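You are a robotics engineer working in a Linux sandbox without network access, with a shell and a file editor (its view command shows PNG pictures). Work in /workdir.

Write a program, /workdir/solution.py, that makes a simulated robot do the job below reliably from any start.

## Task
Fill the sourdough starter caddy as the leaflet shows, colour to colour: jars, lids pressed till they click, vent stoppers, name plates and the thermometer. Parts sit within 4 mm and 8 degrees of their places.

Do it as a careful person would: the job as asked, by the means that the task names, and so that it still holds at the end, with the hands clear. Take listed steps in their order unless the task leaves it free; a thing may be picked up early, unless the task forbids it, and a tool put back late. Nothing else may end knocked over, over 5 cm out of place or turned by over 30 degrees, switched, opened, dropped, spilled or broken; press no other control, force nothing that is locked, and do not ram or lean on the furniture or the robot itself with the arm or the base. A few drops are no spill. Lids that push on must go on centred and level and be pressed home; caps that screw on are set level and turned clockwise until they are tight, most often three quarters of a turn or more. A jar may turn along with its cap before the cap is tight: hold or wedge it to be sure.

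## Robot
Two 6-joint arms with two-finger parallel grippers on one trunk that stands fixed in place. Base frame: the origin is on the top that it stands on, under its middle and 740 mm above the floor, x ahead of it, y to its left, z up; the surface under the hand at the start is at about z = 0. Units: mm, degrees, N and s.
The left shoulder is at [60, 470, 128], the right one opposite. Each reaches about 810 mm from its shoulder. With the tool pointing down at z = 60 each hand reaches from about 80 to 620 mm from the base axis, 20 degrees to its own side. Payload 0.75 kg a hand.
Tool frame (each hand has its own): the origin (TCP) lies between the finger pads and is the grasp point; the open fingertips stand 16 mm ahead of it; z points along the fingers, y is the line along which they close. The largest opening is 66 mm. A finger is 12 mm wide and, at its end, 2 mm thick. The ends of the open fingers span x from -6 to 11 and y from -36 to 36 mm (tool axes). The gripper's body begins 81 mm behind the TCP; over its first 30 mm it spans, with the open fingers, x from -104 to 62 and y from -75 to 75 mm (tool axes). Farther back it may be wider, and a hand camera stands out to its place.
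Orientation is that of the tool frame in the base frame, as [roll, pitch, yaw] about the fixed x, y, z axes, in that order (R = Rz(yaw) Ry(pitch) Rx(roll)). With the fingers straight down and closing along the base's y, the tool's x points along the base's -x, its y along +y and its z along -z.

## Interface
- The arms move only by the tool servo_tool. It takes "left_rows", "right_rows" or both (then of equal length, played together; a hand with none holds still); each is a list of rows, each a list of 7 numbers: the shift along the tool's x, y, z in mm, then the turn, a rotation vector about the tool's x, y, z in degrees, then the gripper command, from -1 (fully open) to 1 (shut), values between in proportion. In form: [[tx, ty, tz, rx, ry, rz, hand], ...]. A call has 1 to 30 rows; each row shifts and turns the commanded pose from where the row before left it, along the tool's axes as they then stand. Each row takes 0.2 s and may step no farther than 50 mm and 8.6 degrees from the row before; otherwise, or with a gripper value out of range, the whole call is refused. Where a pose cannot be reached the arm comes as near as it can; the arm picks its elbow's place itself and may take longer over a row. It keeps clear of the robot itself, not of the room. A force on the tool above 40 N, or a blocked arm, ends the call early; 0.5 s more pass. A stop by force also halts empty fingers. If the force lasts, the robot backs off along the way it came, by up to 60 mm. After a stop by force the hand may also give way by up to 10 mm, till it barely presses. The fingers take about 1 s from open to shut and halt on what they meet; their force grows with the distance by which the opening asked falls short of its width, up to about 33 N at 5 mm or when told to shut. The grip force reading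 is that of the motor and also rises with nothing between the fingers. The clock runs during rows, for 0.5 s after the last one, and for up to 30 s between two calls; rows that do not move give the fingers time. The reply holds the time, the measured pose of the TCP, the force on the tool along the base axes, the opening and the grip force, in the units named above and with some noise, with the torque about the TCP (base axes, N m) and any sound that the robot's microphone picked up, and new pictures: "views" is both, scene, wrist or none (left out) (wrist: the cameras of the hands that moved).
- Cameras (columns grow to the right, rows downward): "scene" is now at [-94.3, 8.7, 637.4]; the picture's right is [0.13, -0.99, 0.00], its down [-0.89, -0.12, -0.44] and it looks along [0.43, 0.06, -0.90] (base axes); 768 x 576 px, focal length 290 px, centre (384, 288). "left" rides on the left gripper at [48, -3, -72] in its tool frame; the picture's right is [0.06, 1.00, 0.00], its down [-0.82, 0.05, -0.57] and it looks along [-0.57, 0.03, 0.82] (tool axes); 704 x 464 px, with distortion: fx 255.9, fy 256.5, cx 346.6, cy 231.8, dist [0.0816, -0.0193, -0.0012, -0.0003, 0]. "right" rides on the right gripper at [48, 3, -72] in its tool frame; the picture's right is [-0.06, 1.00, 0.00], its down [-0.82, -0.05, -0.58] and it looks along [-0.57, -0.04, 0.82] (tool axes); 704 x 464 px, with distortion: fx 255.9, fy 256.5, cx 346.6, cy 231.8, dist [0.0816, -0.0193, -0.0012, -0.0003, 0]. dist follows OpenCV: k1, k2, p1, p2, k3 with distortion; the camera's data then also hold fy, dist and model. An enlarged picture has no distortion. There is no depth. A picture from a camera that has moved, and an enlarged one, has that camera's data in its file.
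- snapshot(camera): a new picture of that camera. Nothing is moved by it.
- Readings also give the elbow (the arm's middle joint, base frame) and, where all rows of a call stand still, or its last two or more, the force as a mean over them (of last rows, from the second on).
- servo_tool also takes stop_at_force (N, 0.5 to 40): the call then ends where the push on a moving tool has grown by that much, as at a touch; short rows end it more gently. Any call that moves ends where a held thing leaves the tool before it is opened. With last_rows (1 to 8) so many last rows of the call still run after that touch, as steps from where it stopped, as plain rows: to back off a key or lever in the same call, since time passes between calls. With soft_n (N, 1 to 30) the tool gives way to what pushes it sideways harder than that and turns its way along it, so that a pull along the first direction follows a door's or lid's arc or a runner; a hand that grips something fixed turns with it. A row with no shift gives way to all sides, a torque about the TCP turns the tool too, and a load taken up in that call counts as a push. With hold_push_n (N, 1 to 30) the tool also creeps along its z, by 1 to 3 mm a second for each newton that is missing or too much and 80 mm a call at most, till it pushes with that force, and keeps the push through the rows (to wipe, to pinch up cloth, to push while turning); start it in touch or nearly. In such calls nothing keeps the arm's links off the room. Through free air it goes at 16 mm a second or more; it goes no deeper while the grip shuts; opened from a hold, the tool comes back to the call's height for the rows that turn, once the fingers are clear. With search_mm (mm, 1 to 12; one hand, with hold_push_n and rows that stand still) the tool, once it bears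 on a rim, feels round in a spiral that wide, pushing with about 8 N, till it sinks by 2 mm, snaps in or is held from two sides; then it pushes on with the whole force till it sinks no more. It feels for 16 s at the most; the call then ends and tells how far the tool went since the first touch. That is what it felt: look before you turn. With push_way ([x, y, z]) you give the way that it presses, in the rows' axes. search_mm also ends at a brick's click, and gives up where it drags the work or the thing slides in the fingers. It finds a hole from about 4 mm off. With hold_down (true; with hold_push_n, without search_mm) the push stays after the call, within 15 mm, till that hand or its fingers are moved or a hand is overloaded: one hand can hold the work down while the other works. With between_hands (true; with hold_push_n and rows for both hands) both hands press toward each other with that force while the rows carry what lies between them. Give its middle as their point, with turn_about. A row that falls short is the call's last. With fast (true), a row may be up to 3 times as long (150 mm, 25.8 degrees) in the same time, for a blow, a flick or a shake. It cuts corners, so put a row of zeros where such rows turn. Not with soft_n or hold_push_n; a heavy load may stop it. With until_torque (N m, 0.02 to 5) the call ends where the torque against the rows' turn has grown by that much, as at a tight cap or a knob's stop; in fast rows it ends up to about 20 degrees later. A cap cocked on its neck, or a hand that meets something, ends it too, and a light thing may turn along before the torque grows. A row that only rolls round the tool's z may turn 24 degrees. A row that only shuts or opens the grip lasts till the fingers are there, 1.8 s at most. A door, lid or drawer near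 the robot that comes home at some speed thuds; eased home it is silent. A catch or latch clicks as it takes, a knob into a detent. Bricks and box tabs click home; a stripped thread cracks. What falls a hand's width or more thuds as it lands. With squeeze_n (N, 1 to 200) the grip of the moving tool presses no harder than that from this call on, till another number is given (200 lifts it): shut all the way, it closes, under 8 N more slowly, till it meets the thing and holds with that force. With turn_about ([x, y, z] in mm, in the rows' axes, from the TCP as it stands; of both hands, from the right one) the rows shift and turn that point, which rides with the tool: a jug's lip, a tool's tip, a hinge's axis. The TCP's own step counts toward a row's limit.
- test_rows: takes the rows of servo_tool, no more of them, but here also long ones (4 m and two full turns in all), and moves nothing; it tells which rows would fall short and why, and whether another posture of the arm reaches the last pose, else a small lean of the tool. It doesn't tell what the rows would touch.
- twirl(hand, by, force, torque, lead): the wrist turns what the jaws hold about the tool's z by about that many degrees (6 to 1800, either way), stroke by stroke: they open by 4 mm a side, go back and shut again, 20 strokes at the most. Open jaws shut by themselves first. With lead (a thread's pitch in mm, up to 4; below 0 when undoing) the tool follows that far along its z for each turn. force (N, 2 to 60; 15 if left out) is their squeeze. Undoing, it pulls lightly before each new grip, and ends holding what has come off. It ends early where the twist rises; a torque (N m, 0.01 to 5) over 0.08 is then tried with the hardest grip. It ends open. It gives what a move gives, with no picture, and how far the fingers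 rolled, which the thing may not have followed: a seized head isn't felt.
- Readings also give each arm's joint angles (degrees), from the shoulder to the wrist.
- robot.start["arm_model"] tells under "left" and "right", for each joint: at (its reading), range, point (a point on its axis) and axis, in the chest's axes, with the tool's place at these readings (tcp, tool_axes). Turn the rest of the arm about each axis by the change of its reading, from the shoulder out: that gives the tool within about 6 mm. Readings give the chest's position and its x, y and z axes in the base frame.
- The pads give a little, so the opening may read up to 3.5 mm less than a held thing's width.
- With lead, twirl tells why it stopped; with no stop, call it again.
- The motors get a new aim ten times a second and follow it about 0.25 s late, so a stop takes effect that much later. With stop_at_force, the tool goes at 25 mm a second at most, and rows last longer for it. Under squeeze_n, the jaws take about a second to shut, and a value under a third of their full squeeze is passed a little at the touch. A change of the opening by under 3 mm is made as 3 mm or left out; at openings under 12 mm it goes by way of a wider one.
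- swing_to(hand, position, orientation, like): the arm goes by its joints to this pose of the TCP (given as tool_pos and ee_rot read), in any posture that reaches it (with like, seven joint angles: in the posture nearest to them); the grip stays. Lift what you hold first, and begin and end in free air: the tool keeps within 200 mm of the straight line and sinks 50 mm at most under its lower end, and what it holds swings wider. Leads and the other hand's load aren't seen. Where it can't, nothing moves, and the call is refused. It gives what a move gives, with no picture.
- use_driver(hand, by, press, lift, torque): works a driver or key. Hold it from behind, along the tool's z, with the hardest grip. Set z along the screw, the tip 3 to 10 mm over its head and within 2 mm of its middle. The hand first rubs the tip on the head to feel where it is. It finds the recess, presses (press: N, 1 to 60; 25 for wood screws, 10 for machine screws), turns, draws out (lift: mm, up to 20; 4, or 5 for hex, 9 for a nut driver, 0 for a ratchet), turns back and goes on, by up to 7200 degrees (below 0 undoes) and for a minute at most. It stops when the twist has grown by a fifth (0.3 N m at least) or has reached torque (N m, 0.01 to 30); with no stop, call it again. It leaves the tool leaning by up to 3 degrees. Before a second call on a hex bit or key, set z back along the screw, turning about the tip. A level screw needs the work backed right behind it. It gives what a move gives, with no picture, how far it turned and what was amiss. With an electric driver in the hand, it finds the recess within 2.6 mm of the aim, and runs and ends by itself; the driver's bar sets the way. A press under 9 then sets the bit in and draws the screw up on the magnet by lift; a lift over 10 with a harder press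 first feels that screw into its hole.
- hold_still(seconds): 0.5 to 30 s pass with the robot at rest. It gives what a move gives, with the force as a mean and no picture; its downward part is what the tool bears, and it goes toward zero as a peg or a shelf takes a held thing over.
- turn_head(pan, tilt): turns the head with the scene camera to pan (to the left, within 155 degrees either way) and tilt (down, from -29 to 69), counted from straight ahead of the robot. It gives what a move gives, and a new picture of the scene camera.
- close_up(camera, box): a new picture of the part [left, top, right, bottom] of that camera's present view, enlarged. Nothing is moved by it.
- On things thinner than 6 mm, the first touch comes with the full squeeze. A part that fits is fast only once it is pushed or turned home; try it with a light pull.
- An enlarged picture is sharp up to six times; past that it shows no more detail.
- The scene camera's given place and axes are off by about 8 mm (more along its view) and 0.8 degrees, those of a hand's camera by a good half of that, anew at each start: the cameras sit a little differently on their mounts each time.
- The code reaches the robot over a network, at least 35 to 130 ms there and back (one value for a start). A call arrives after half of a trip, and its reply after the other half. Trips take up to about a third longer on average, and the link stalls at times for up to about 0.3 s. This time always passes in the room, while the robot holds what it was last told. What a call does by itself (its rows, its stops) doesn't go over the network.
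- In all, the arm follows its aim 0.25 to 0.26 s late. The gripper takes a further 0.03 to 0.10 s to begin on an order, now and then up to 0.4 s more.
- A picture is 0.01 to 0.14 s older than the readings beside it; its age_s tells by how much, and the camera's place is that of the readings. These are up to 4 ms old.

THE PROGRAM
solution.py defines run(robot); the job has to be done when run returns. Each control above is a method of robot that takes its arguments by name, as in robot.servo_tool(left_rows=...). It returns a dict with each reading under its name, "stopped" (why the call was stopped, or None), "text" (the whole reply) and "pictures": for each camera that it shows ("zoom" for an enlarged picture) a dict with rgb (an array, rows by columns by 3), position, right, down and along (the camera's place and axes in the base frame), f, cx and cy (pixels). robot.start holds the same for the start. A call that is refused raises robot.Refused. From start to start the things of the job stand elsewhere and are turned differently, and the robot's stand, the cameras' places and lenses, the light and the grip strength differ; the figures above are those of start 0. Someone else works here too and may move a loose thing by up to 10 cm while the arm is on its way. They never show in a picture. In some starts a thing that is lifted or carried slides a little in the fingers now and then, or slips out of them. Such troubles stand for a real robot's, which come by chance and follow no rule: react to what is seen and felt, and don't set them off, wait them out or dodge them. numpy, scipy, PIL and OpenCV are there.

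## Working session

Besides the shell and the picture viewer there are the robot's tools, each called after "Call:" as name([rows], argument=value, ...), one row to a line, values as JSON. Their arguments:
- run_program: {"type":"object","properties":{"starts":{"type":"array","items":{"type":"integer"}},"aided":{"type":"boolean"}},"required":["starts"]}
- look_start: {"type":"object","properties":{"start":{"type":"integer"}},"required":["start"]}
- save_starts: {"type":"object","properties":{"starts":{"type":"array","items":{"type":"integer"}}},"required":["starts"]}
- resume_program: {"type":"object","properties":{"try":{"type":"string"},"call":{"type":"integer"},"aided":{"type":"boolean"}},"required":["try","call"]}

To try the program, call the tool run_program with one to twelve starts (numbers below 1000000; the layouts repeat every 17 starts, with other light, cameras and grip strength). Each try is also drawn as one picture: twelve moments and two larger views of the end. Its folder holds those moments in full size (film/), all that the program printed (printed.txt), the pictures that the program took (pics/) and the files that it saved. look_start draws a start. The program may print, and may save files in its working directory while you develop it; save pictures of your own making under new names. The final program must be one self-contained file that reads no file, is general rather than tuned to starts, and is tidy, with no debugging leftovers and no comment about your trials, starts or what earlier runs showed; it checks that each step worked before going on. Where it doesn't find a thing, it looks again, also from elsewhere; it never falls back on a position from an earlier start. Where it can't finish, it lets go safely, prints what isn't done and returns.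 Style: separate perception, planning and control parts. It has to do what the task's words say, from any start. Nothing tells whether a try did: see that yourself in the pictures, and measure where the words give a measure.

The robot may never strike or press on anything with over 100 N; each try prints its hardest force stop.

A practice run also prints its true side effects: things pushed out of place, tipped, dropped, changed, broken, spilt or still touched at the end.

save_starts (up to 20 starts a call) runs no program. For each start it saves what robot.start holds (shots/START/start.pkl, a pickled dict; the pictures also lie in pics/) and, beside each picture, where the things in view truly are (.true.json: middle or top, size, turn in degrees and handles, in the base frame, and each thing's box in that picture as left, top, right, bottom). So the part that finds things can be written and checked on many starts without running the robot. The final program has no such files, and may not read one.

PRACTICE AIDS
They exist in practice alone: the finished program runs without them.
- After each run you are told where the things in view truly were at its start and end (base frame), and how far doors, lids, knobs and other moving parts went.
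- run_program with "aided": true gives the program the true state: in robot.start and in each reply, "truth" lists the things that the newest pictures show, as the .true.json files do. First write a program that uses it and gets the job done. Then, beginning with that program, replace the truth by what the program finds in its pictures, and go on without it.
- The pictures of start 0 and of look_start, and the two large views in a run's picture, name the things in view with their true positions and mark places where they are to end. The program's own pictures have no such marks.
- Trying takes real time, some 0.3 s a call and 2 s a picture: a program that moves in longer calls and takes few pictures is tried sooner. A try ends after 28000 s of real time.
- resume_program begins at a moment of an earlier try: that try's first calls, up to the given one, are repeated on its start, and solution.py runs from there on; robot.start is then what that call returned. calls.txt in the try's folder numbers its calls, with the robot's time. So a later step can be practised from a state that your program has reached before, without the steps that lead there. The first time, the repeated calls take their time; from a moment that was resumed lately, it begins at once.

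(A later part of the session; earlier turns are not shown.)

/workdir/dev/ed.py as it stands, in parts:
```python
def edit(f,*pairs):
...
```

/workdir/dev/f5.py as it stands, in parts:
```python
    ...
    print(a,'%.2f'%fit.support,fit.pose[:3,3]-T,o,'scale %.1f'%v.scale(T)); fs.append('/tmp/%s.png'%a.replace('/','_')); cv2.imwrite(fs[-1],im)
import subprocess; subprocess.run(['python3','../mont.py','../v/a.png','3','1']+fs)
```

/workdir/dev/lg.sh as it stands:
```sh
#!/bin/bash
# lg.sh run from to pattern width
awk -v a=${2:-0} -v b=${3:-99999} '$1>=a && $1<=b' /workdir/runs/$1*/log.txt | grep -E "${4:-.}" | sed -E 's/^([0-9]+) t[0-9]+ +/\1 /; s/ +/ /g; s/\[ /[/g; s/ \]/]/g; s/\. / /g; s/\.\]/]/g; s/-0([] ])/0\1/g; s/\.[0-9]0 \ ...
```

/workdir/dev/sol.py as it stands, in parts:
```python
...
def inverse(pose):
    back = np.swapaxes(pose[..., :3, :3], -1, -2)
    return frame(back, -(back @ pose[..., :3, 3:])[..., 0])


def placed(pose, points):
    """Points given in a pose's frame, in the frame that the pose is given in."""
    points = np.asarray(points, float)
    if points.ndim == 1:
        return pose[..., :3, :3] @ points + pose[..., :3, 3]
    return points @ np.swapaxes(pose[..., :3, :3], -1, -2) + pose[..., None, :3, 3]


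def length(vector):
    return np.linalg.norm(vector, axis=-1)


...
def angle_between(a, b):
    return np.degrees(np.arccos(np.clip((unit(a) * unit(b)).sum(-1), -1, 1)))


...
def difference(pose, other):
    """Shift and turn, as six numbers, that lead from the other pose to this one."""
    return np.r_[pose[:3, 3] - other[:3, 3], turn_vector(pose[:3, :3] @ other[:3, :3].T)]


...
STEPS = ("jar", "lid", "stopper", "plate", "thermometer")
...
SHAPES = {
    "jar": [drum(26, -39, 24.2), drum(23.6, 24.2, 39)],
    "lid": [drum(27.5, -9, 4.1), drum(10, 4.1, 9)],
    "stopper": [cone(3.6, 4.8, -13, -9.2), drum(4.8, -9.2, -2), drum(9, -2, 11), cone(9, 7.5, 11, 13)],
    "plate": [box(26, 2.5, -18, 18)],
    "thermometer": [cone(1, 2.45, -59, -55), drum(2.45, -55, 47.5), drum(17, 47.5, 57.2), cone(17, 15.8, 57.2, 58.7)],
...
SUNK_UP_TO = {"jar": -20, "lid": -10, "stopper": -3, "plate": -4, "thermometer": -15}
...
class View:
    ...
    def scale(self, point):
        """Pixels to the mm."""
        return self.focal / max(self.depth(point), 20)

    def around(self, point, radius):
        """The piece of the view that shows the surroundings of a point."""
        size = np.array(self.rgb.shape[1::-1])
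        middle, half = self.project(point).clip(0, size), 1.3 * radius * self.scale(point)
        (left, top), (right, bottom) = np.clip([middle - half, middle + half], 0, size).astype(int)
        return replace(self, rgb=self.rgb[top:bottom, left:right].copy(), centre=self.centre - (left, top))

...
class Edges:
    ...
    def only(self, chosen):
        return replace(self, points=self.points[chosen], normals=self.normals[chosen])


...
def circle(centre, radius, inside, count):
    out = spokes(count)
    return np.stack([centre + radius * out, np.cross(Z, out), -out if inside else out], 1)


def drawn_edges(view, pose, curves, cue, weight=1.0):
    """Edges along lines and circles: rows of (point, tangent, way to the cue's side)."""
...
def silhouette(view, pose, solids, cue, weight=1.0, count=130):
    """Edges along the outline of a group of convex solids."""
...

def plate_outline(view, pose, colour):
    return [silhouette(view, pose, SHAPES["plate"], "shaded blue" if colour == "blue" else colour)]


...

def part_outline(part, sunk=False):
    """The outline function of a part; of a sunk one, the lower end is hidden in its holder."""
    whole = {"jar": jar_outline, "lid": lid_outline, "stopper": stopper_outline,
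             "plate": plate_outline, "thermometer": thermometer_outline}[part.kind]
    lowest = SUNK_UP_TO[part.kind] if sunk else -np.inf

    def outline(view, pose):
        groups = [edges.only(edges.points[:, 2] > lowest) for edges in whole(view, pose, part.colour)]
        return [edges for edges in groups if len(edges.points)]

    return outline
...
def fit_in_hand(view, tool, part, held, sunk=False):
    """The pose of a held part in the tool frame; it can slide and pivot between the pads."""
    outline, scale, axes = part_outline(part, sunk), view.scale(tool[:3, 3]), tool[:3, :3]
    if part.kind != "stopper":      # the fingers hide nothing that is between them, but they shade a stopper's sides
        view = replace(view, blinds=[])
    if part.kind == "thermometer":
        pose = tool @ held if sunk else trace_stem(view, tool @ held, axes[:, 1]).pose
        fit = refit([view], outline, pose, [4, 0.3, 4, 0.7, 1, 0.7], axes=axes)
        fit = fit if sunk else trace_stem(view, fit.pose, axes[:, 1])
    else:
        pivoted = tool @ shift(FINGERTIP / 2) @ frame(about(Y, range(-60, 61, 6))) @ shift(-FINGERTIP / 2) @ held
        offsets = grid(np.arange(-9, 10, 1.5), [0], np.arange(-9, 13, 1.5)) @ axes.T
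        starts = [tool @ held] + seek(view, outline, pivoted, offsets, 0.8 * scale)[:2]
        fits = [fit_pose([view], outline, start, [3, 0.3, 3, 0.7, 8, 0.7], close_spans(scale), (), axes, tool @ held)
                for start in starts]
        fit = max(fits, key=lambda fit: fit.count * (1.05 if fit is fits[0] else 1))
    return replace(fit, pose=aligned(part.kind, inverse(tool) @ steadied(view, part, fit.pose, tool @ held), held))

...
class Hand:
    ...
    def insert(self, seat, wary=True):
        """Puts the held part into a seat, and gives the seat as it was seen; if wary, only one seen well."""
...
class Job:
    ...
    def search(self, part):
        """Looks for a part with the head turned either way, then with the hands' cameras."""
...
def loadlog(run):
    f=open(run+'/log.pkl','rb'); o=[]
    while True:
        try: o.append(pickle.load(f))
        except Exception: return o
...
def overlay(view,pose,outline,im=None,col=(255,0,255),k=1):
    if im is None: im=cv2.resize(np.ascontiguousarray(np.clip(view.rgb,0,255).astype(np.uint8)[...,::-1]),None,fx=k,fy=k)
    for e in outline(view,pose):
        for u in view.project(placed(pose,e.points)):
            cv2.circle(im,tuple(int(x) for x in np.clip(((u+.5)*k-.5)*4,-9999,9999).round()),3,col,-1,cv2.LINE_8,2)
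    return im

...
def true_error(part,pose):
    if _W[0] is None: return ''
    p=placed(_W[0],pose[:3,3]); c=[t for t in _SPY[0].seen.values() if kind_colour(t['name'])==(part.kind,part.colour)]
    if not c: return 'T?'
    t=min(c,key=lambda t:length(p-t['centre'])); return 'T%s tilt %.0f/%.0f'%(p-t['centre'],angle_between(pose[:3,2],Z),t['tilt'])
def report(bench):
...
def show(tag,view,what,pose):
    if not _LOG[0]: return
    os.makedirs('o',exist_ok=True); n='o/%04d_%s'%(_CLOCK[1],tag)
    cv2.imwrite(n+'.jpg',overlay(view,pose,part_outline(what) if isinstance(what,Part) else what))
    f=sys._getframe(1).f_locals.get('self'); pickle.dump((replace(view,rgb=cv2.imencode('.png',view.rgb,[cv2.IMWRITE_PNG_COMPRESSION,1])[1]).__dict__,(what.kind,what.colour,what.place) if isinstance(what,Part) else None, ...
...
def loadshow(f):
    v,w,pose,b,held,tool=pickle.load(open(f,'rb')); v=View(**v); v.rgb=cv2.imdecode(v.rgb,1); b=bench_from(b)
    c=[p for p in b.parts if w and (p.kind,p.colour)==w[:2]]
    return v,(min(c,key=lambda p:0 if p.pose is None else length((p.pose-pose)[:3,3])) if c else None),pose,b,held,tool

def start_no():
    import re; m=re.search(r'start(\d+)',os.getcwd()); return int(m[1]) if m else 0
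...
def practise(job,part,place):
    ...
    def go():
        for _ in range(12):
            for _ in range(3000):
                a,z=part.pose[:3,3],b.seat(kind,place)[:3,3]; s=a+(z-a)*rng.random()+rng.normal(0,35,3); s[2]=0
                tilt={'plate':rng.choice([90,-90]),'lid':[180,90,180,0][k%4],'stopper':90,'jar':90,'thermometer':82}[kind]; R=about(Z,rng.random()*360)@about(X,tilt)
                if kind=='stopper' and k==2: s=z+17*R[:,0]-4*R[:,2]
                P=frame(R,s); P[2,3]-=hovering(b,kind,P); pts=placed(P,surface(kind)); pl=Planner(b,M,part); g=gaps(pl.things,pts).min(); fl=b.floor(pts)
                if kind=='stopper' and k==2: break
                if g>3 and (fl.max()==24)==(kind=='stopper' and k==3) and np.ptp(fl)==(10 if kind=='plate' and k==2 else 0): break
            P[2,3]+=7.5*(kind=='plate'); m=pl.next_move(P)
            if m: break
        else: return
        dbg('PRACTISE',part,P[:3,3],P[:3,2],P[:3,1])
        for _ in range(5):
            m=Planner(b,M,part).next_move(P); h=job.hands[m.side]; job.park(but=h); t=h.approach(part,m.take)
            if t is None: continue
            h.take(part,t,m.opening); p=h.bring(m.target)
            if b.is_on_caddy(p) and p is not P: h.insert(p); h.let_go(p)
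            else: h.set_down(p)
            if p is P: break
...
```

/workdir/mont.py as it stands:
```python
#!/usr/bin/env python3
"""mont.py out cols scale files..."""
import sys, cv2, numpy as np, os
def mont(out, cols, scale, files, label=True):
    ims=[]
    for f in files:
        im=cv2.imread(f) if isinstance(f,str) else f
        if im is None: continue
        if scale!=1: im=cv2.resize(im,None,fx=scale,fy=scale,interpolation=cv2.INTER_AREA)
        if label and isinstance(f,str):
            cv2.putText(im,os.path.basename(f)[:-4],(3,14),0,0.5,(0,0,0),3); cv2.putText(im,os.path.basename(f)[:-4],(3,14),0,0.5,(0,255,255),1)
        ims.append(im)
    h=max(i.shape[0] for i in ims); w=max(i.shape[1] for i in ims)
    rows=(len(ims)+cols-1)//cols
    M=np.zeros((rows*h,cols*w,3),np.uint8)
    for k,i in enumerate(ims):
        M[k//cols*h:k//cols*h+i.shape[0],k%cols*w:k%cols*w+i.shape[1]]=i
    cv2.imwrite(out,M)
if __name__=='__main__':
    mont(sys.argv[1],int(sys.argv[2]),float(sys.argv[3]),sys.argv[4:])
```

View /workdir/v/a.png

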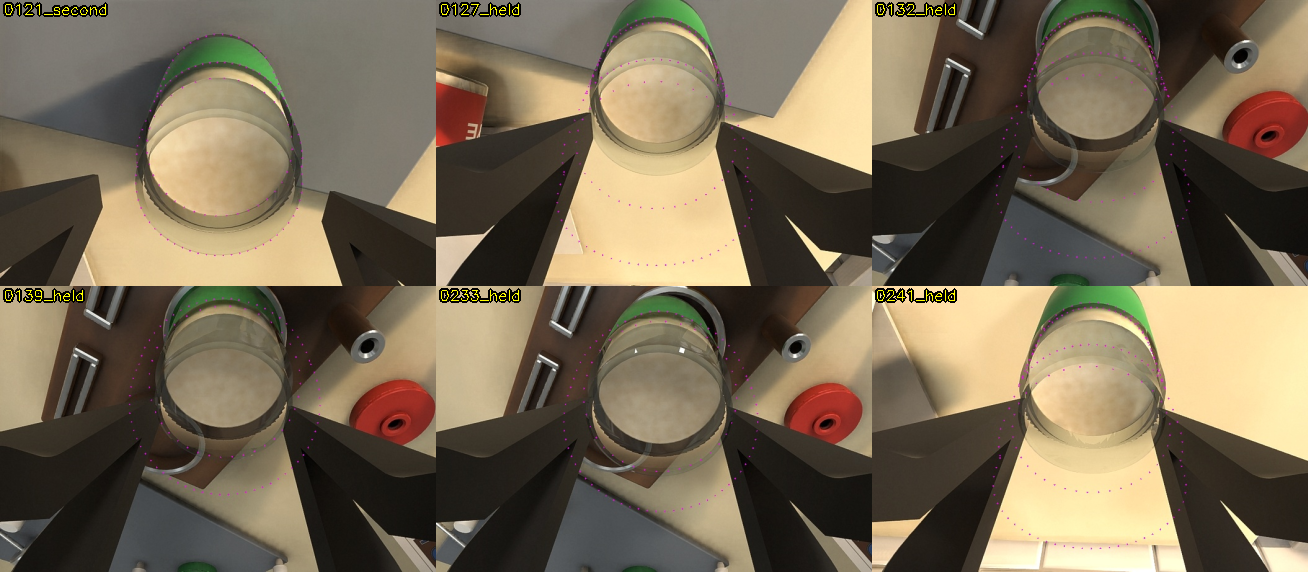

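View /workdir/v/b.png

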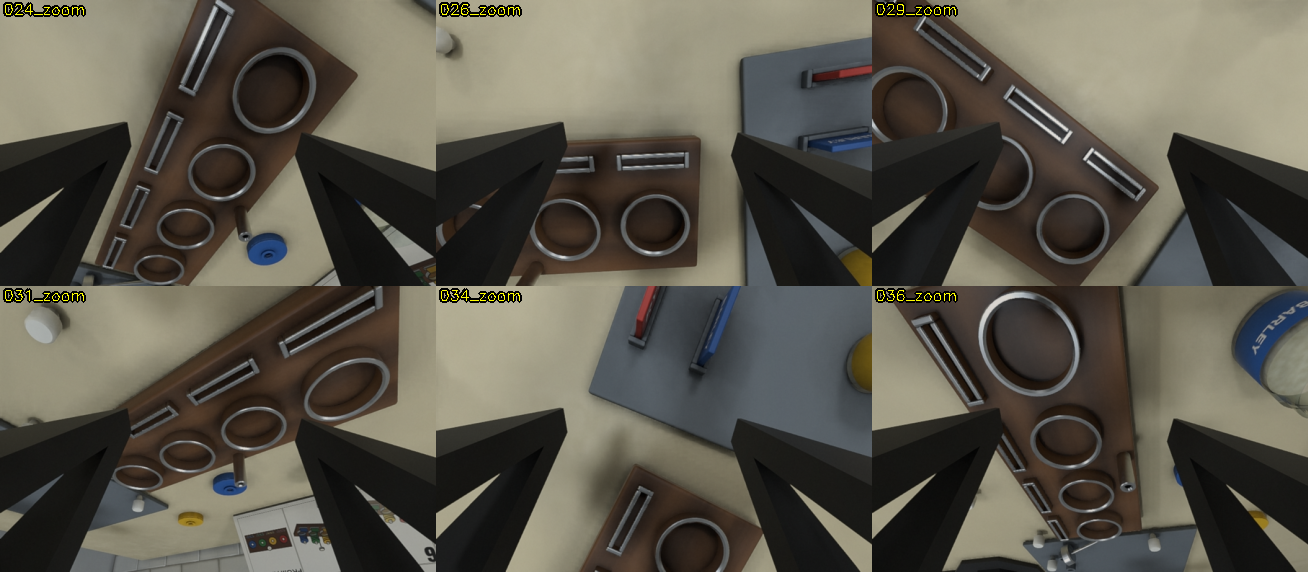

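```bash
cd /workdir; dev/lg.sh 028_start186 579 856 . 170 | awk 'NR<34 || NR>72'; R=runs/028_start186/o; ls $R | grep jpg | awk -F_ '$1>579 && $1<640' | tr '\n' ' '
```

```text
579 survey caddy 0.91 219 [-0.3 -0.1 0 0 0 0]
579 survey lr 0.97/99 ly 0.98/109 lg 0.99/109 lb 0.97/99 pr 1.00/70 py 1.00/71 pg 0.94/67 pb 1.00/70 s 1.00/81 s 0.98/89 s 0.96/71 s 0.98/81 t 0.90/120
579 bench jr=0 jy=1 jg=2 jb=3 lr=0 ly=1 lg=2 lb=3 pr(201,388,28/0) py(273,477,28/0) pg(219,487,28/0) pb(255,379,28/0) s(444,-388,23/0) s(257,-281,23/0) s(552,-223,23/0) s
579 TASK stopper 0
579 plan stopper 15 [(1, [336.0, 142.0], 'R', 40)]
582 nearby 1.06 [-3.3 -0.2 -0.3 -0.1 0.2 0]
584 second look 1 [-0.2 0 0 0 0 -0.1] 
584 settle 0 [-0.1 1.3 -3] [0 0 0.2]
586 settle 1 .. [0.4 0.2 0.5] [0.4 0.2 -0.3]
587 gripped 16.30 31.60 2.10
590 in hand 0.84 61 [1.6 -0.1 0.9 0.1 8.7 0.1] w 16.30 
590 put 12.11 True
593 in hand 0.92 68 [0 0 0 0.3 3.3 0.2] w 16.70 
594 caddy 0.96 46 [1.2 0.8 1.8 0 0 0]
596 in hand 0.92 68 [0.1 0 0 0.2 0.4 0.1] w 16.70 
597 caddy 0.98 57 [1 0.3 1.7 0 0 0.2]
604 settle 7 .. [0.1 -0.2 0.2] [0.1 -0.4 0.2]
605 poised [-0.7 0.5 -2.4] -0.60
607 lower 8.5/5N p8.2 [-0.4 0.5 8.2 0.4 -0.2 -0.3]
609 in hand 0.92 68 [0 0 0 0.2 -0.2 0.1] w 16.70 
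609 height [0 0.8 9.1 0.4 0.1 0]
611 in hand 0.89 66 [-0.1 -0.1 -0.1 0.2 -0.4 0.1] w 16.70 
612 caddy 1.00 57 [1.1 0.4 1.6 0 0 0.2]
620 settle 8 .. [0.3 -0.1 -0.9] [0.6 -0.3 -0.1]
621 poised [0.7 1.5 1.4] 3.60
625 lower 11.2/-3N p7.6 8.0/3N p8.3 [0.6 0.3 8.2 0.4 -0.3 -0.1]
627 in hand 0.92 68 [-0.1 -0.1 -0.1 0.2 -0.9 0.1] w 16.70 
627 height [1.3 1.1 10.8 0.1 0.2 0]
629 in hand 0.86 64 [-0.1 0 -0.1 0.2 -1 0.1] w 16.70 
630 caddy 0.98 52 [1.1 0.6 1.7 0 0 0.2]
636 settle 6 .. [0 -0.2 1.1] [-0.6 -0.2 0]
637 poised [0.1 -0.7 -2.4] 2.70
639 lower 8.1/5N p7.5 [-0.4 0.1 7.4 0.4 -0.3 -0.1]
744 settle 9 .. [0.7 1.4 7.3] [-1.4 -0.1 0.4]
745 poised [-7.7 -19.7 -2.2] -2.80
748 lower -4.3/10N -3.3/11N p-3.2 [-4.5 -11.5 -3.3 0.7 -0.3 0.2]
750 in hand 0.47 35 [0.1 -0.3 0 -0.2 0.2 -0.1] w 16.70 
750 height [-2.5 -9.6 5.1 1.5 -1 0]
752 in hand 0.49 42 [0.2 0 0.1 0 -0.4 0] w 16.70 
753 caddy 1.00 87 [1.4 0.6 1 0 0 0.1]
763 settle 9 .. [1.7 1.8 15.2] [-1.1 0.5 -0.1]
764 poised [-6.4 -15.6 6] -1.50
767 lower -3.8/8N -3.5/9N p-3.5 [-3.9 -9.4 -3.6 0.5 -0.6 0.1]
769 in hand 0.47 40 [0 0 0 0.1 -1.4 0] w 16.70 
769 height [-5.4 -10.8 -3.3 -0.7 0.2 0]
770 TROUBLE the stopper does not go in 
772 put 2.67 False
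773 in hand 0.57 47 [0.7 0.4 0.4 0 0.5 0] w 16.70 
773 put 2.64 False
776 in hand 0.58 45 [-1.6 0 -0.8 0.2 -12.1 -0.6] w 16.70 
777 in hand 0.58 40 [-0.5 0 -0.3 0 -3.7 -0.2] w 16.70 
777 put 3.69 False
779 in hand 0.56 40 [0.5 0 0.3 -0.1 3.9 0.1] w 16.70 
781 settle 1 .. [0.3 0.9 0.8] [0.2 -0.1 0.1]
787 lower 3.8/2N 1.4/3N -1.3/3N -4.9/0N -5.7/9N p-5.8 [0.9 0.2 -5.8 -0.4 -0.4 0.2]
802 survey caddy 0.91 218 [-0.2 0.1 0 0 0 0]
802 survey lr 0.98/102 ly 0.98/108 lg 0.99/109 lb 0.97/102 pr 1.00/70 py 1.00/71 pg 0.93/66 pb 0.99/69 s 0.67/54 s 0.98/89 s 0.93/69 s 0.98/81 t 0.88/118
802 bench jr=0 jy=1 jg=2 jb=3 lr=0 ly=1 lg=2 lb=3 pr(201,388,28/0) py(273,477,28/0) pg(219,487,28/0) pb(255,379,28/0) s(480,-420,23/0) s(257,-281,23/0) s(552,-223,23/0) s
802 TASK stopper 0
802 plan stopper 15.67 [(1, [336.0, 142.0], 'R', 40)]
805 nearby 1 [-0.3 -0.3 -3.9 78.2 -36.8 0]
805 TASK stopper 0
805 plan stopper 16.68 [(1, [336.0, 142.0], 'R', 56)]
808 nearby 1 [-0.6 -0.8 -0.2 -0.4 0.2 0]
810 second look 0.95 [-0.3 -0.4 0.7 0.8 -0.4 -0.2] 
810 settle 0 [0.2 -1.5 -1.5] [-0.5 0.7 0.2]
812 settle 1 .. [0.3 0.3 0.1] [-0.3 -0.1 -0.3]
813 gripped 16.70 31.90 3.60
816 in hand 0.83 34 [-1.3 -0.1 -0.4 0.1 -0.7 0.1] w 16.70 
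816 put 6.66 True
819 in hand 1.00 60 [-1.1 0.1 2.1 0 1.9 0.1] w 16.30 
820 caddy 0.81 29 [0.6 0.2 0.6 0 0 0]
822 in hand 0.98 59 [-0.1 0 0.2 0 -0.5 0] w 16.30 
823 caddy 0.31 8 [-2.1 -4 -0.2 0 0 0]
836 survey caddy 0.90 217 [-0.2 0.1 0 0 0 0]
836 survey lr 0.97/101 ly 0.98/108 lg 1.00/110 lb 0.98/103 pr 1.00/70 py 1.00/71 pg 0.94/67 pb 0.99/69 s 0.97/88 s 0.95/70 s 0.98/81 t 0.89/119
836 bench jr=0 jy=1 jg=2 jb=3 lr=0 ly=1 lg=2 lb=3 pr(201,388,28/0) py(273,477,28/0) pg(219,487,28/0) pb(255,379,28/0) s(479,-421,20/87) s(257,-281,23/0) s(552,-223,23/0) 
837 in hand 0.83 34 [0 0 -0.1 0 0.4 0] w 16.30 
837 put 5.72 True
840 in hand 1.00 60 [-0.3 0 0 0 -0.7 0] w 16.30 
841 caddy 0.84 30 [1.1 0.3 0.1 0.1 -0.1 0]
843 in hand 1.00 60 [-0.3 0 0.4 0 -1.2 0] w 16.30 
844 caddy 0.73 16 [0.6 0.3 1.1 0 0 0]
845 settle 1 .. [0.5 0.1 -0.1] [-1.6 0.6 0.2]
846 poised [-0.7 -0.7 -6.4] 2.20
849 lower 1.0/-1N 1.0/6N p0.9 [0.2 1.1 0.7 0.6 -0.7 0.2]
851 in hand 1.00 60 [0.3 0 -0.4 -0.1 0.5 -0.1] w 16.30 
851 height [0.7 0.8 2 0.7 -1.3 0]
854 inspect 1.00 105 [0.2 0.2 0.6 0.2 -0.2 0] 
854 TASK stopper 1
854 plan stopper 11.58 [(1, [335.0, 62.0], 'R', -24)]
0582_near.jpg 0584_second.jpg 0590_held.jpg 0593_held.jpg 0594_caddy.jpg 0596_held.jpg 0597_caddy.jpg 0609_held.jpg 0611_held.jpg 0612_caddy.jpg 0627_held.jpg 0629_held.jpg 0630_caddy.jpg 
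```

```bash
cd /workdir; dev/lg.sh 028_start186 640 745 'settle|poised|lower|height|in hand' 150;  R=runs/028_start186/o; python3 mont.py v/a.png 3 0.62 $R/0596_held.jpg $R/0597_caddy.jpg $R/0609_held.jpg $R/0627_held.jpg $R/0750_held.jpg $R/0753_caddy.jpg; python3 - <<'EOF'
import sys; sys.path.insert(0,'/workdir/dev')
from sol import *
L=loadlog('/workdir/runs/028_start186')
for i in list(range(595,609))+list(range(735,748)):
    n,kw,r=L[i]
    if n=='servo_tool': print(i,r['right_joint angles'],r['right_tool_pos'],r['right_contact_force'],r['text'][:0])
EOF
```

```text
641 in hand 0.86 64 [0.8 0 0.4 0.2 4.9 0.3] w 16.70 
641 height [1.5 1.1 7.6 4.6 -3 0]
643 in hand 0.92 68 [-0.4 -0.1 -0.2 0.3 -2.2 0.1] w 16.70 
646 settle 2 .. [-0.2 -0.4 2] [-0.1 0.2 0.2]
647 poised [0.3 0.6 -1.2] 3.40
649 lower 9.6/4N p9.4 [-0.3 -1.1 9.4 0 -0.2 0]
651 in hand 0.92 68 [0.9 0 0.5 0.2 5.5 0.3] w 16.70 
651 height [0.1 0.4 9.1 4.8 -3.3 0]
653 in hand 0.81 60 [0.4 0 0.2 0.2 1.9 0.2] w 16.70 
664 settle 9 .. [1.7 2.5 7.2] [-0.7 0.1 0]
665 poised [-7.6 -17.3 -2.3] -4.60
668 lower 4.7/13N 4.8/16N p4.7 [-6.8 -15 4.5 1.1 -0.5 0.3]
670 in hand 0.77 60 [1 -0.1 0.5 0.1 2.4 0.2] w 16.70 
670 height [-6 -14.7 4.7 3.2 -1.9 0]
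672 in hand 0.88 68 [-0.5 0 -0.2 0.1 -3 -0.1] w 16.70 
683 settle 9 .. [1.3 1.9 15] [-1.1 0.4 0.1]
684 poised [-7.2 -21.2 38] -2.60
688 lower 18.1/2N -3.9/1N -2.9/14N p-3.6 [-6.4 -12.8 -3.8 0.6 -0.4 0.6]
690 in hand 0.57 37 [-0.8 -0.2 -0.4 -0.1 -1 -0.1] w 16.70 
690 height [-6.4 -12.5 0.9 0 -0.1 0]
692 in hand 0.54 42 [0.4 0 0.2 0.1 2.4 0.2] w 16.70 
703 settle 9 .. [1.5 4.2 3.5] [-1.5 0.4 -0.1]
704 poised [-7.8 -16.9 50.9] -2.10
709 lower 33.4/-2N 7.2/1N -3.9/11N -3.0/15N p-3.1 [-4.2 -8.2 -3.3 0.6 -0.5 0.7]
711 in hand 0.57 42 [-0.2 -0.4 -0.1 0 0.9 0] w 16.70 
711 height [-2.7 -9.2 -3.1 1.5 -1.1 0]
713 in hand 0.57 42 [0.1 -0.1 0.1 0.1 0.2 0.1] w 16.70 
724 settle 9 .. [1.6 1.1 14.4] [-1.2 0.7 -0.1]
725 poised [-6.4 -20 39.1] -3.10
729 lower 9.6/2N -4.4/2N -4.1/8N p-4.4 [-4.6 -11.5 -4.5 0.7 -0.8 0.7]
731 in hand 0.54 40 [-0.2 -0.2 -0.1 0 -0.4 0] w 16.70 
731 height [-6.2 -10.2 -4 0.5 -0.8 0]
733 in hand 0.48 37 [0.1 -0.1 0.1 0 0 0] w 16.70 
744 settle 9 .. [0.7 1.4 7.3] [-1.4 -0.1 0.4]
745 poised [-7.7 -19.7 -2.2] -2.80
595 [67.3, 52.7, 0.0, 25.2, -6.7, 75.9, -162.6] [333.8, 126.2, 147.3] [-6.4, -14.3, -3.8] 
598 [67.2, 53.5, 0.0, 24.3, -6.3, 76.1, -162.6] [334.8, 127.9, 143.5] [-1.5, -3.4, 1.2] 
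599 [67.2, 53.9, 0.0, 24.8, -6.4, 76.4, -162.6] [334.2, 125.7, 134.5] [1.5, 2.9, 4.2] 
600 [67.2, 54.8, 0.0, 21.5, -6.0, 77.6, -162.6] [334.1, 129.1, 144.7] [-6.0, -13.9, -2.4] 
601 [67.2, 55.5, 0.0, 21.8, -6.0, 78.9, -162.9] [332.6, 125.0, 133.8] [-5.7, -11.7, 1.3] 
602 [67.3, 52.3, 0.0, 28.3, -6.8, 73.7, -162.6] [334.5, 126.1, 134.1] [4.6, 10.4, 0.8] 
603 [67.4, 51.6, 0.0, 28.9, -7.1, 72.9, -162.4] [334.8, 127.2, 140.4] [4.2, 8.3, -1.2] 
604 [67.5, 51.5, 0.0, 28.9, -7.2, 72.9, -162.3] [333.8, 127.6, 140.8] [6.1, 13.1, 1.2] 
605 [67.5, 52.3, 0.0, 28.7, -7.1, 73.1, -162.2] [333.3, 128.0, 132.7] [-7.0, -17.4, -0.6] 
606 [67.5, 51.6, 0.0, 30.2, -7.2, 72.1, -161.6] [333.5, 127.5, 132.6] [8.5, 18.6, 4.9] 
607 [67.5, 51.8, 0.0, 30.0, -7.2, 72.1, -161.6] [333.8, 128.0, 132.3] [-0.7, -3.1, 10.3] 
608 [67.5, 51.8, 0.0, 29.7, -7.2, 72.2, -161.6] [334.1, 128.3, 133.1] [-4.3, -10.9, -4.2] 
735 [67.2, 57.0, 0.0, 19.6, -6.6, 85.0, -166.6] [328.5, 109.7, 122.4] [-3.2, -8.1, -2.2] 
736 [67.1, 59.0, 0.0, 16.0, -6.5, 86.9, -166.3] [329.3, 110.2, 121.0] [1.3, 5.1, 5.7] 
737 [67.1, 58.5, 0.0, 16.9, -7.0, 86.2, -166.2] [331.3, 109.6, 121.0] [1.4, 4.7, 5.8] 
738 [67.0, 58.5, 0.0, 15.8, -6.4, 86.9, -166.3] [329.7, 110.5, 127.4] [0.2, 2.1, 2.1] 
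739 [67.0, 58.2, 0.0, 15.8, -6.3, 88.9, -166.3] [327.5, 104.6, 129.3] [3.9, 6.3, -2.9] 
740 [67.3, 59.3, 0.0, 15.4, -6.8, 87.2, -166.2] [328.3, 110.9, 121.3] [2.6, 4.6, 2.4] 
741 [67.0, 59.2, 0.0, 14.1, -6.3, 88.0, -166.1] [329.7, 109.9, 129.5] [-2.6, -4.8, 0.1] 
742 [67.0, 59.3, 0.0, 15.2, -6.3, 87.8, -166.2] [328.8, 108.5, 120.9] [1.6, 2.8, 9.5] 
743 [67.3, 59.7, 0.0, 13.1, -7.0, 88.4, -166.4] [329.5, 110.7, 129.5] [-1.6, -3.4, 1.1] 
744 [67.3, 59.5, 0.0, 12.6, -7.1, 89.2, -166.7] [329.2, 108.7, 133.6] [1.7, 3.1, -3.9] 
745 [67.3, 59.1, 0.0, 13.2, -7.1, 88.9, -166.7] [329.2, 108.6, 134.3] [1.8, 5.0, -2.8] 
746 [67.1, 58.2, 0.0, 17.8, -6.5, 84.5, -166.0] [331.1, 114.1, 121.1] [1.8, 5.4, 9.5] 
747 [67.1, 59.8, 0.0, 14.5, -6.5, 85.8, -166.2] [332.4, 115.9, 122.0] [-4.4, -8.4, 10.6] 
```

View /workdir/v/a.png

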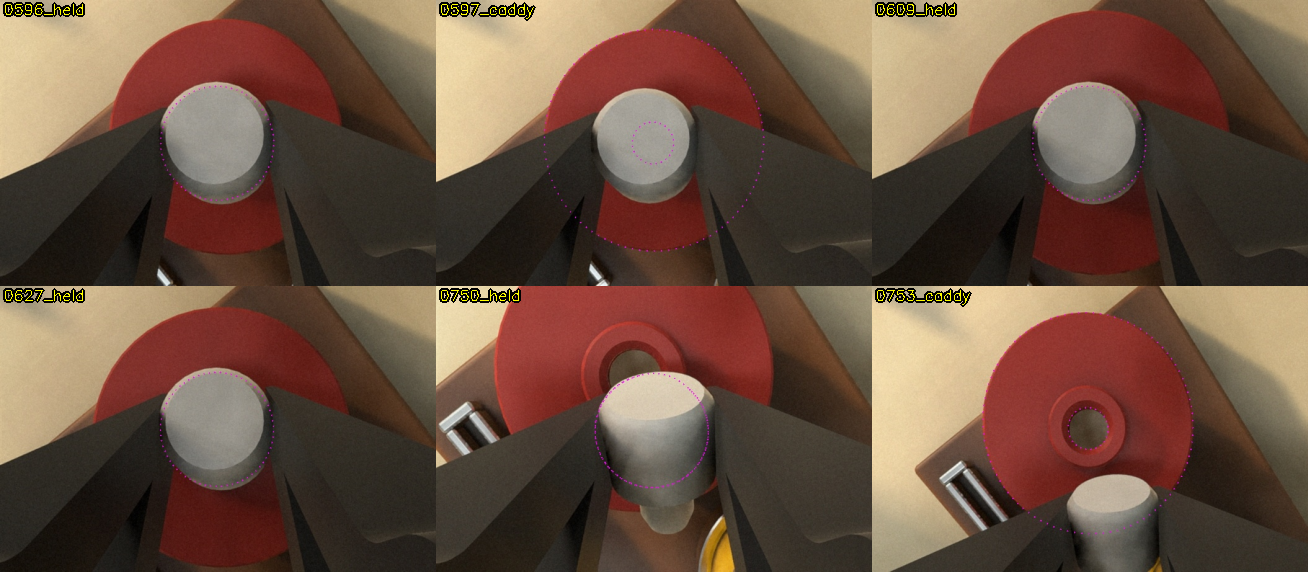

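```bash
cd /workdir; cat > dev/st1.py <<'EOF'
import glob,re,sys,numpy as np,collections
S=collections.defaultdict(list); P=collections.defaultdict(list)
for f in sorted(sum((glob.glob('/workdir/runs/%s_*/log.txt'%r) for r in sys.argv[1:]),[])):
    L=open(f).read().split('\n'); kind=None; n=0; plan=''
    for i,l in enumerate(L):
        if ' TASK ' in l or i==len(L)-1:
            if n: P[kind].append((n,f.split('/')[3][:3]+'_'+f.split('/')[3][9:],c0,plan))
            n=0
            if ' TASK ' in l: kind=l.split()[-2]; c0=l.split()[0]
        if ' plan ' in l: plan=re.findall(r"'[LR]', -?\d+",l)[:1]
        if ' height ' in l: n+=1
        if ' in hand ' in l: S[kind,' height ' in L[i+1]].append((float(l.split()[4]),f.split('/')[3][:3]+'_'+f.split('/')[3][9:],l.split()[0]))
for k in sorted(S):
    v=np.array([x[0] for x in S[k]]); print(k,len(v),np.percentile(v,[1,3,10,50]).round(2)); 
    if not k[1]:
        d=collections.defaultdict(list)
        for s,r,c in S[k]:
            if s<.65: d[r].append('%s:%.2f'%(c,s))
        for r in d: print('     ',r,' '.join(d[r][:8]))
for k in P: print(k,collections.Counter(x[0] for x in P[k]),[x for x in P[k] if x[0]>2])
EOF
python3 dev/st1.py 022 023 027 028
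```

```text
('jar', False) 380 [0.12 0.27 0.55 0.71]
      022_124 128:0.61 130:0.64 133:0.54 158:0.49 161:0.54
      022_128 93:0.55 150:0.61
      022_137 100:0.55 193:0.58
      022_143 124:0.50 191:0.55
      023_136 96:0.61 240:0.52 242:0.44 245:0.50
      023_139 130:0.64 186:0.63
      023_140 124:0.59 126:0.57 129:0.61 187:0.45 189:0.56 192:0.60
      023_144 173:0.49 175:0.53 178:0.59
      023_146 132:0.59 135:0.62 209:0.61 211:0.57 214:0.57
      023_147 130:0.62 132:0.49 135:0.57 164:0.50 166:0.60 169:0.61 200:0.64
      023_148 194:0.62 232:0.56
      023_152 97:0.59 194:0.62 197:0.58 200:0.58
      027_155 99:0.53 102:0.55 105:0.57 159:0.60
      027_158 95:0.55 97:0.62 100:0.59
      027_159 163:0.48 166:0.51
      027_162 110:0.61 113:0.45 116:0.49 219:0.52 221:0.61
      027_163 143:0.57 146:0.58 149:0.62 238:0.51
      027_165 206:0.64
      027_167 213:0.44 215:0.64
      027_820104 134:0.61 136:0.60 139:0.57
      028_170 95:0.62 202:0.61 204:0.51 207:0.57
      028_171 96:0.57 98:0.55 101:0.53 216:0.62 218:0.59
      028_173 125:0.57 128:0.57 183:0.62 186:0.63
      028_174 96:0.64 126:0.58 187:0.64
      028_181 219:0.64
      028_183 348:0.59 379:0.57 381:0.60 384:0.62
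      028_185 122:0.61 127:0.64
      028_186 127:0.10 129:0.14 132:0.09 141:0.08 150:0.21 159:0.26 169:0.19 179:0.27
('jar', True) 131 [0.17 0.21 0.53 0.69]
('lid', False) 387 [0.58 0.62 0.73 0.85]
      022_128 227:0.58
      023_136 392:0.63
      023_146 366:0.58 369:0.57
      023_147 310:0.60
      027_155 273:0.63
      027_159 241:0.52 244:0.58 345:0.56
      027_162 261:0.62 283:0.64
      027_163 281:0.56 284:0.59 379:0.62 382:0.62
      028_171 258:0.61 261:0.63
      028_173 345:0.64
('lid', True) 125 [0.63 0.65 0.72 0.88]
('plate', False) 433 [0.73 0.78 0.83 0.93]
      023_144 540:0.60
      027_158 567:0.49
      027_162 692:0.56
('plate', True) 136 [0.66 0.71 0.86 0.95]
('stopper', False) 437 [0.3  0.41 0.58 0.9 ]
      022_124 549:0.28
      022_137 424:0.52
      023_136 495:0.44 525:0.56 558:0.20
      023_139 460:0.31 573:0.54
      023_140 444:0.47 447:0.53 583:0.49 638:0.50 727:0.59
      023_144 403:0.31 406:0.47
      023_147 443:0.47 499:0.35 534:0.49
      023_148 467:0.33 603:0.22
      023_152 417:0.59 482:0.64
      027_155 450:0.41
      027_158 480:0.59
      027_159 409:0.48
      027_162 467:0.57 469:0.61
      027_165 519:0.48 550:0.44
      027_167 492:0.53 495:0.64 552:0.35
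      027_820104 490:0.62 516:0.47 538:0.47 540:0.44 628:0.55
      028_170 466:0.61 493:0.43 527:0.30
      028_173 422:0.43 532:0.39 564:0.42
      028_174 400:0.57
      028_178 419:0.29
      028_181 467:0.33 521:0.31
      028_185 393:0.61
      028_186 692:0.54 713:0.57 733:0.48 752:0.49 773:0.57 776:0.58 777:0.58 779:0.56
('stopper', True) 129 [0.49 0.57 0.83 1.  ]
('thermometer', False) 134 [0.9  0.92 0.96 0.99]
('thermometer', True) 57 [0.66 0.74 0.8  0.88]
jar Counter({1: 114, 2: 2, 3: 1, 10: 1}) [(3, '027_163', '129', ["'L', 64"]), (10, '028_186', '116', ["'L', -8"])]
lid Counter({1: 107, 2: 6, 3: 2}) [(3, '022_124', '394', ["'R', 24"]), (3, '023_136', '273', ["'R', 32"])]
stopper Counter({1: 115, 2: 2, 10: 1}) [(10, '028_186', '579', ["'R', 40"])]
plate Counter({1: 108, 2: 11, 3: 2}) [(3, '027_159', '597', ["'L', 8"]), (3, '028_170', '623', ["'L', 0"])]
thermometer Counter({1: 16, 3: 5, 2: 4, 4: 2, 5: 2}) [(4, '022_137', '771', ["'R', 72"]), (3, '023_140', '950', ["'R', 80"]), (3, '023_146', '721', ["'R', 80"]), (3, '027_163', '685', ["'R', 90"]), (5, '027_165', '729', ["'R', 80"]), (3, '028_170', '734', ["'R', 80"]), (5, '028_178', '746', ["'R', 80"]), (3, '028_185', '715', ["'R', 80"]), (4, '028_186', '1120', ["'R', 80"])]
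```

```bash
cd /workdir; python3 - <<'EOF'
import sys; sys.path.insert(0,'/workdir/dev'); sys.path.insert(0,'/workdir')
from sol import *
from mont import mont
items='022_124:549 023_136:558 023_139:460 023_140:444 023_144:403 023_148:603 027_155:450 027_167:552 028_170:527 028_173:532 028_178:419 028_181:467 028_186:596 028_186:653 028_186:672 028_186:692 028_186:773 028_186:779 028_186:816 028_186:840'.split()
ims=[]
for it in items:
    r,c=it.split(':'); f='/workdir/runs/%s_start%s/o/%04d_held.pkl'%(r[:3],r[4:],int(c))
    v,p,pose,b,held,tool=loadshow(f); v=v.around(pose[:3,3],17); im=overlay(v,pose,part_outline(p)); im=cv2.resize(im,(260,260)); cv2.putText(im,it,(2,12),0,.45,(0,255,255),1); ims.append(im)
mont('v/a.png',5,1,ims)
EOF
```

```text
(no output)
```

View /workdir/v/a.png

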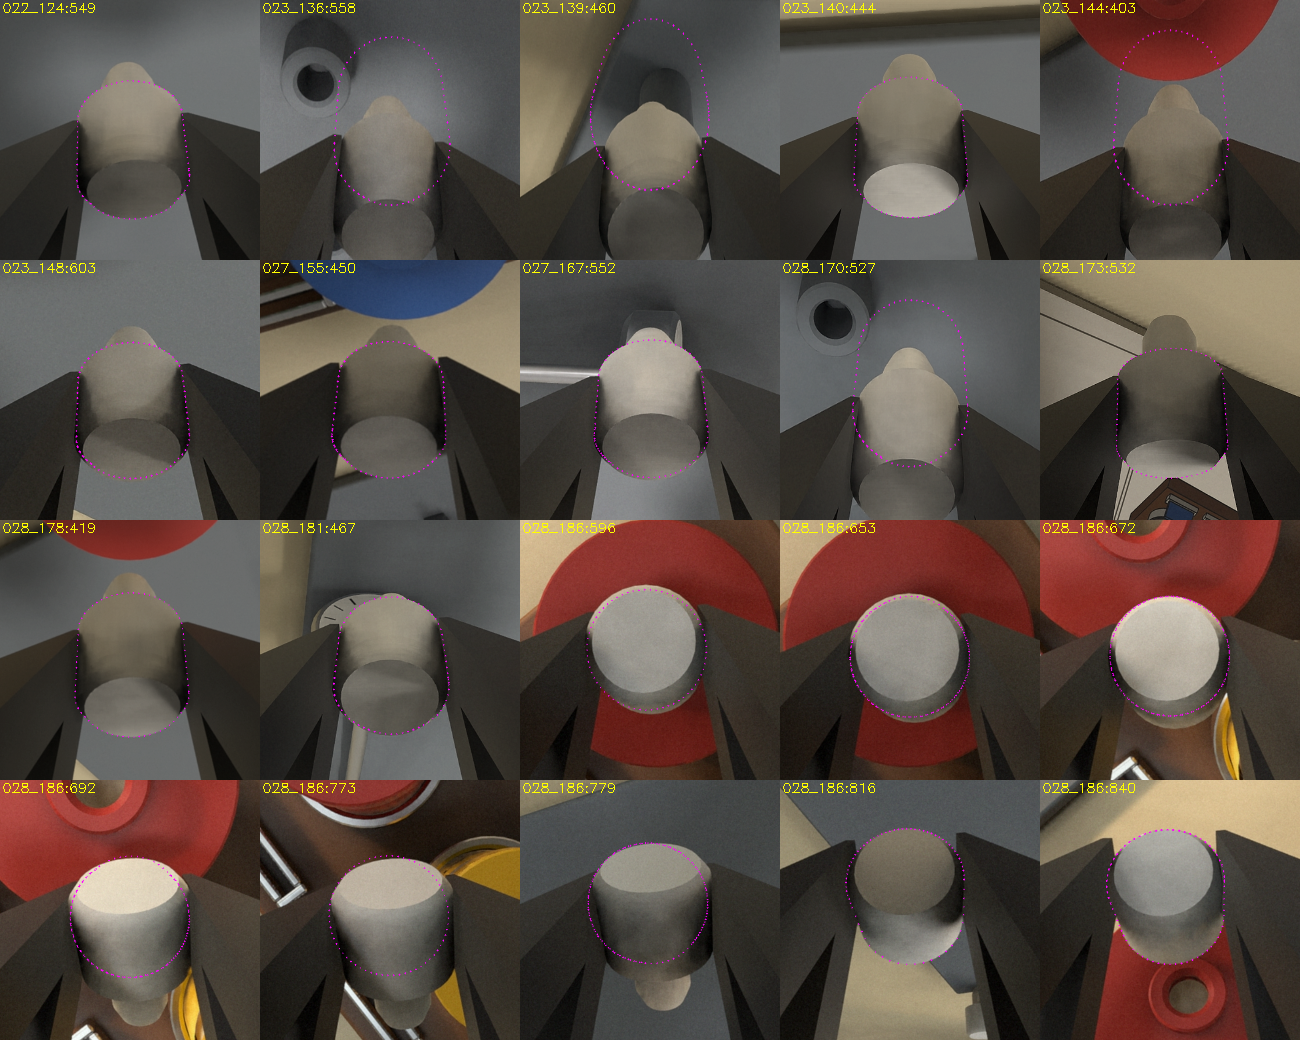

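```bash
cd /workdir/dev; cat > h2.py <<'EOF'
from sol import *
import re,collections
kinds=sys.argv[1].split(','); runs=sys.argv[2].split(','); out=[]; ims=[]; t0=time.time()
for lf in sorted(sum((glob.glob('../runs/%s*/log.txt'%r) for r in runs),[])):
    L=open(lf).read().split('\n'); kind=None
    for i,l in enumerate(L):
        if ' TASK ' in l: kind=l.split()[-2]
        if ' PRACTISE ' in l: kind=l.split()[3] if l.split()[3] in STEPS else l.split()[4]
        if ' in hand ' in l and kind in kinds:
            c=int(l.split()[0]); sunk=' height ' in L[i+1]; f=lf[:-7]+'o/%04d_held.pkl'%c
            if not os.path.exists(f): continue
            v,p,pose,b,held,tool=loadshow(f); fit=fit_in_hand(v,tool,p,held,sunk)
            m=re.search(r'T\[(.*)\] tilt \d+/(\d+)',l); P=tool@fit.pose; tilt=angle_between(P[:3,2],Z); old=float(l.split()[4])
            T=np.array(m[1].split(),float) if m else np.full(3,np.nan); tt=float(m[2]) if m else np.nan
            d=difference(fit.pose,held); out.append((sunk,old,fit.support,abs(angle_between(pose[:3,2],Z)-tt),abs(tilt-tt),length(T),length(T+(P-pose)[:3,3]),abs(d[4])))
            name=lf[8:11]+'_'+lf[17:-8]+':%d'%c
            if fit.support<float(os.environ.get('S',.55)) or abs(tilt-tt)>5 or abs(d[4])>12 or length(d[:3])>6:
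                print(name,'S' if sunk else ' ','%.2f>%.2f'%(old,fit.support),d,'%.0f/%.0f'%(tilt,tt))
                w=v.around(P[:3,3],17 if kind=='stopper' else 50); im=cv2.resize(overlay(w,P,held_outline(p,sunk)),(260,260)); cv2.putText(im,name,(2,12),0,.45,(0,255,255),1); ims.append(im)
o=np.array(out,float); np.set_printoptions(precision=2)
for s in (0,1):
    q=o[o[:,0]==s]; print('sunk',s,len(q),'support old/new',np.percentile(q[:,1],[1,5,50]),np.percentile(q[:,2],[1,5,50]),'tilt err',np.nanpercentile(q[:,3],[50,90,99]),np.nanpercentile(q[:,4],[50,90,99]),'pos',np.nanpercentile(q[:,5],[50,90,99]),np.nanpercentile(q[:,6],[50,90,99]))
print('s/fit',(time.time()-t0)/len(o)); sys.path.insert(0,'..'); from mont import mont
if ims: mont('../v/a.png',5,1,ims[::len(ims)//20+1])
EOF
cat > _e.py <<'EOF'
from ed import edit
edit('20_vision.py',
('''def plate_outline(view''','''def held_stopper_outline(view, pose, _):
    """From close by the rim of its top shows, which tells which way it leans."""
    cap = SHAPES["stopper"][-1]
    outline = [silhouette(view, pose, SHAPES["stopper"], None)]
    if placed(inverse(pose), view.pose[:3, 3])[2] > cap.high + 15:
        outline.append(drawn_edges(view, pose, [circle(cap.high * Z, cap.b, False, 40)], None))
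    return outline


def plate_outline(view'''),
('''def part_outline(part, sunk=False):''',None,'''def part_outline(part, sunk=False, held=False):
    """The outline function of a part; of a sunk one, the lower end is hidden in its holder."""
    whole = {"jar": jar_outline, "lid": lid_outline, "stopper": held_stopper_outline if held else stopper_outline,
             "plate": plate_outline, "thermometer": thermometer_outline}[part.kind]
    lowest = SUNK_UP_TO[part.kind] if sunk else -np.inf

    def outline(view, pose):
        groups = [edges.only(edges.points[:, 2] > lowest) for edges in whole(view, pose, part.colour)]
        return [edges for edges in groups if len(edges.points)]

    return outline


'''))
edit('30_find.py',
('part_outline(part, sunk), view.scale(tool','part_outline(part, sunk, held=True), view.scale(tool'))
edit('/workdir/dev/hooks.py',
('def start_no():','def held_outline(p,sunk=False): return part_outline(p,sunk,held=True)\ndef start_no():'),
("part_outline(what) if isinstance","part_outline(what,held=tag=='held') if isinstance"))
EOF
python3 _e.py; ../build.sh; tail -c 200 ../src/20_vision.py | cat -A | tail -5; python3 h2.py stopper 027,028_start186 | tail -50
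```

```text
        return [edges for edges in groups if len(edges.points)]$
$
    return outline$
$
$
027_820104:467   0.79>0.95 [ -1.9   0.   -1.4   0.3 -15.1   0.2] 15/15
027_820104:692   0.78>0.66 [ 1.6 -0.1 -2.1 -0.3 -6.6  0.4] 8/1
028_186:609 S 0.92>1.00 [ -1.3  -0.1  -0.7  -0.1 -12.4  -0.2] 12/nan
028_186:611   0.89>1.00 [ -1.3  -0.1  -0.7  -0.3 -12.2  -0.4] 13/nan
028_186:643   0.92>1.00 [ -1.7  -0.   -0.9  -0.4 -14.8  -0.7] 10/nan
028_186:651 S 0.92>0.99 [ -1.2  -0.   -0.7  -0.3 -12.5  -0.7] 12/nan
028_186:653   0.81>0.89 [ -1.7  -0.1  -0.9   0.2 -15.4  -0.7] 11/nan
028_186:672   0.88>0.89 [ -2.7  -0.   -1.4   0.4 -19.7  -0.9] 18/nan
028_186:690 S 0.57>0.64 [ 6.  -0.   2.5  0.3 -6.9 -0.3] 6/nan
028_186:731 S 0.54>0.65 [  6.7  -0.2   2.8   0.1 -10.4  -0.5] 9/nan
028_186:769 S 0.47>0.67 [  5.   -0.1   2.2   0.7 -17.5  -0.6] 17/nan
028_186:779   0.56>0.78 [ -3.4  -0.1   4.    0.5 -16.3  -0.5] 16/nan
028_186:877 S 0.96>0.76 [  6.   -0.    4.5  -0.2 -16.5   0. ] 17/nan
sunk 0 156 support old/new [0.43 0.48 0.89] [0.67 0.81 0.97] tilt err [ 0.8   4.44 11.92] [0.4  0.84 1.21] pos [2.35 3.81 5.47] [2.38 3.58 5.72]
sunk 1 46 support old/new [0.47 0.55 1.  ] [0.65 0.68 0.96] tilt err [0.66 3.53 6.03] [0.69 3.17 4.21] pos [2.08 2.88 3.79] [2.54 4.26 5.07]
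s/fit 0.1253131923108998
```

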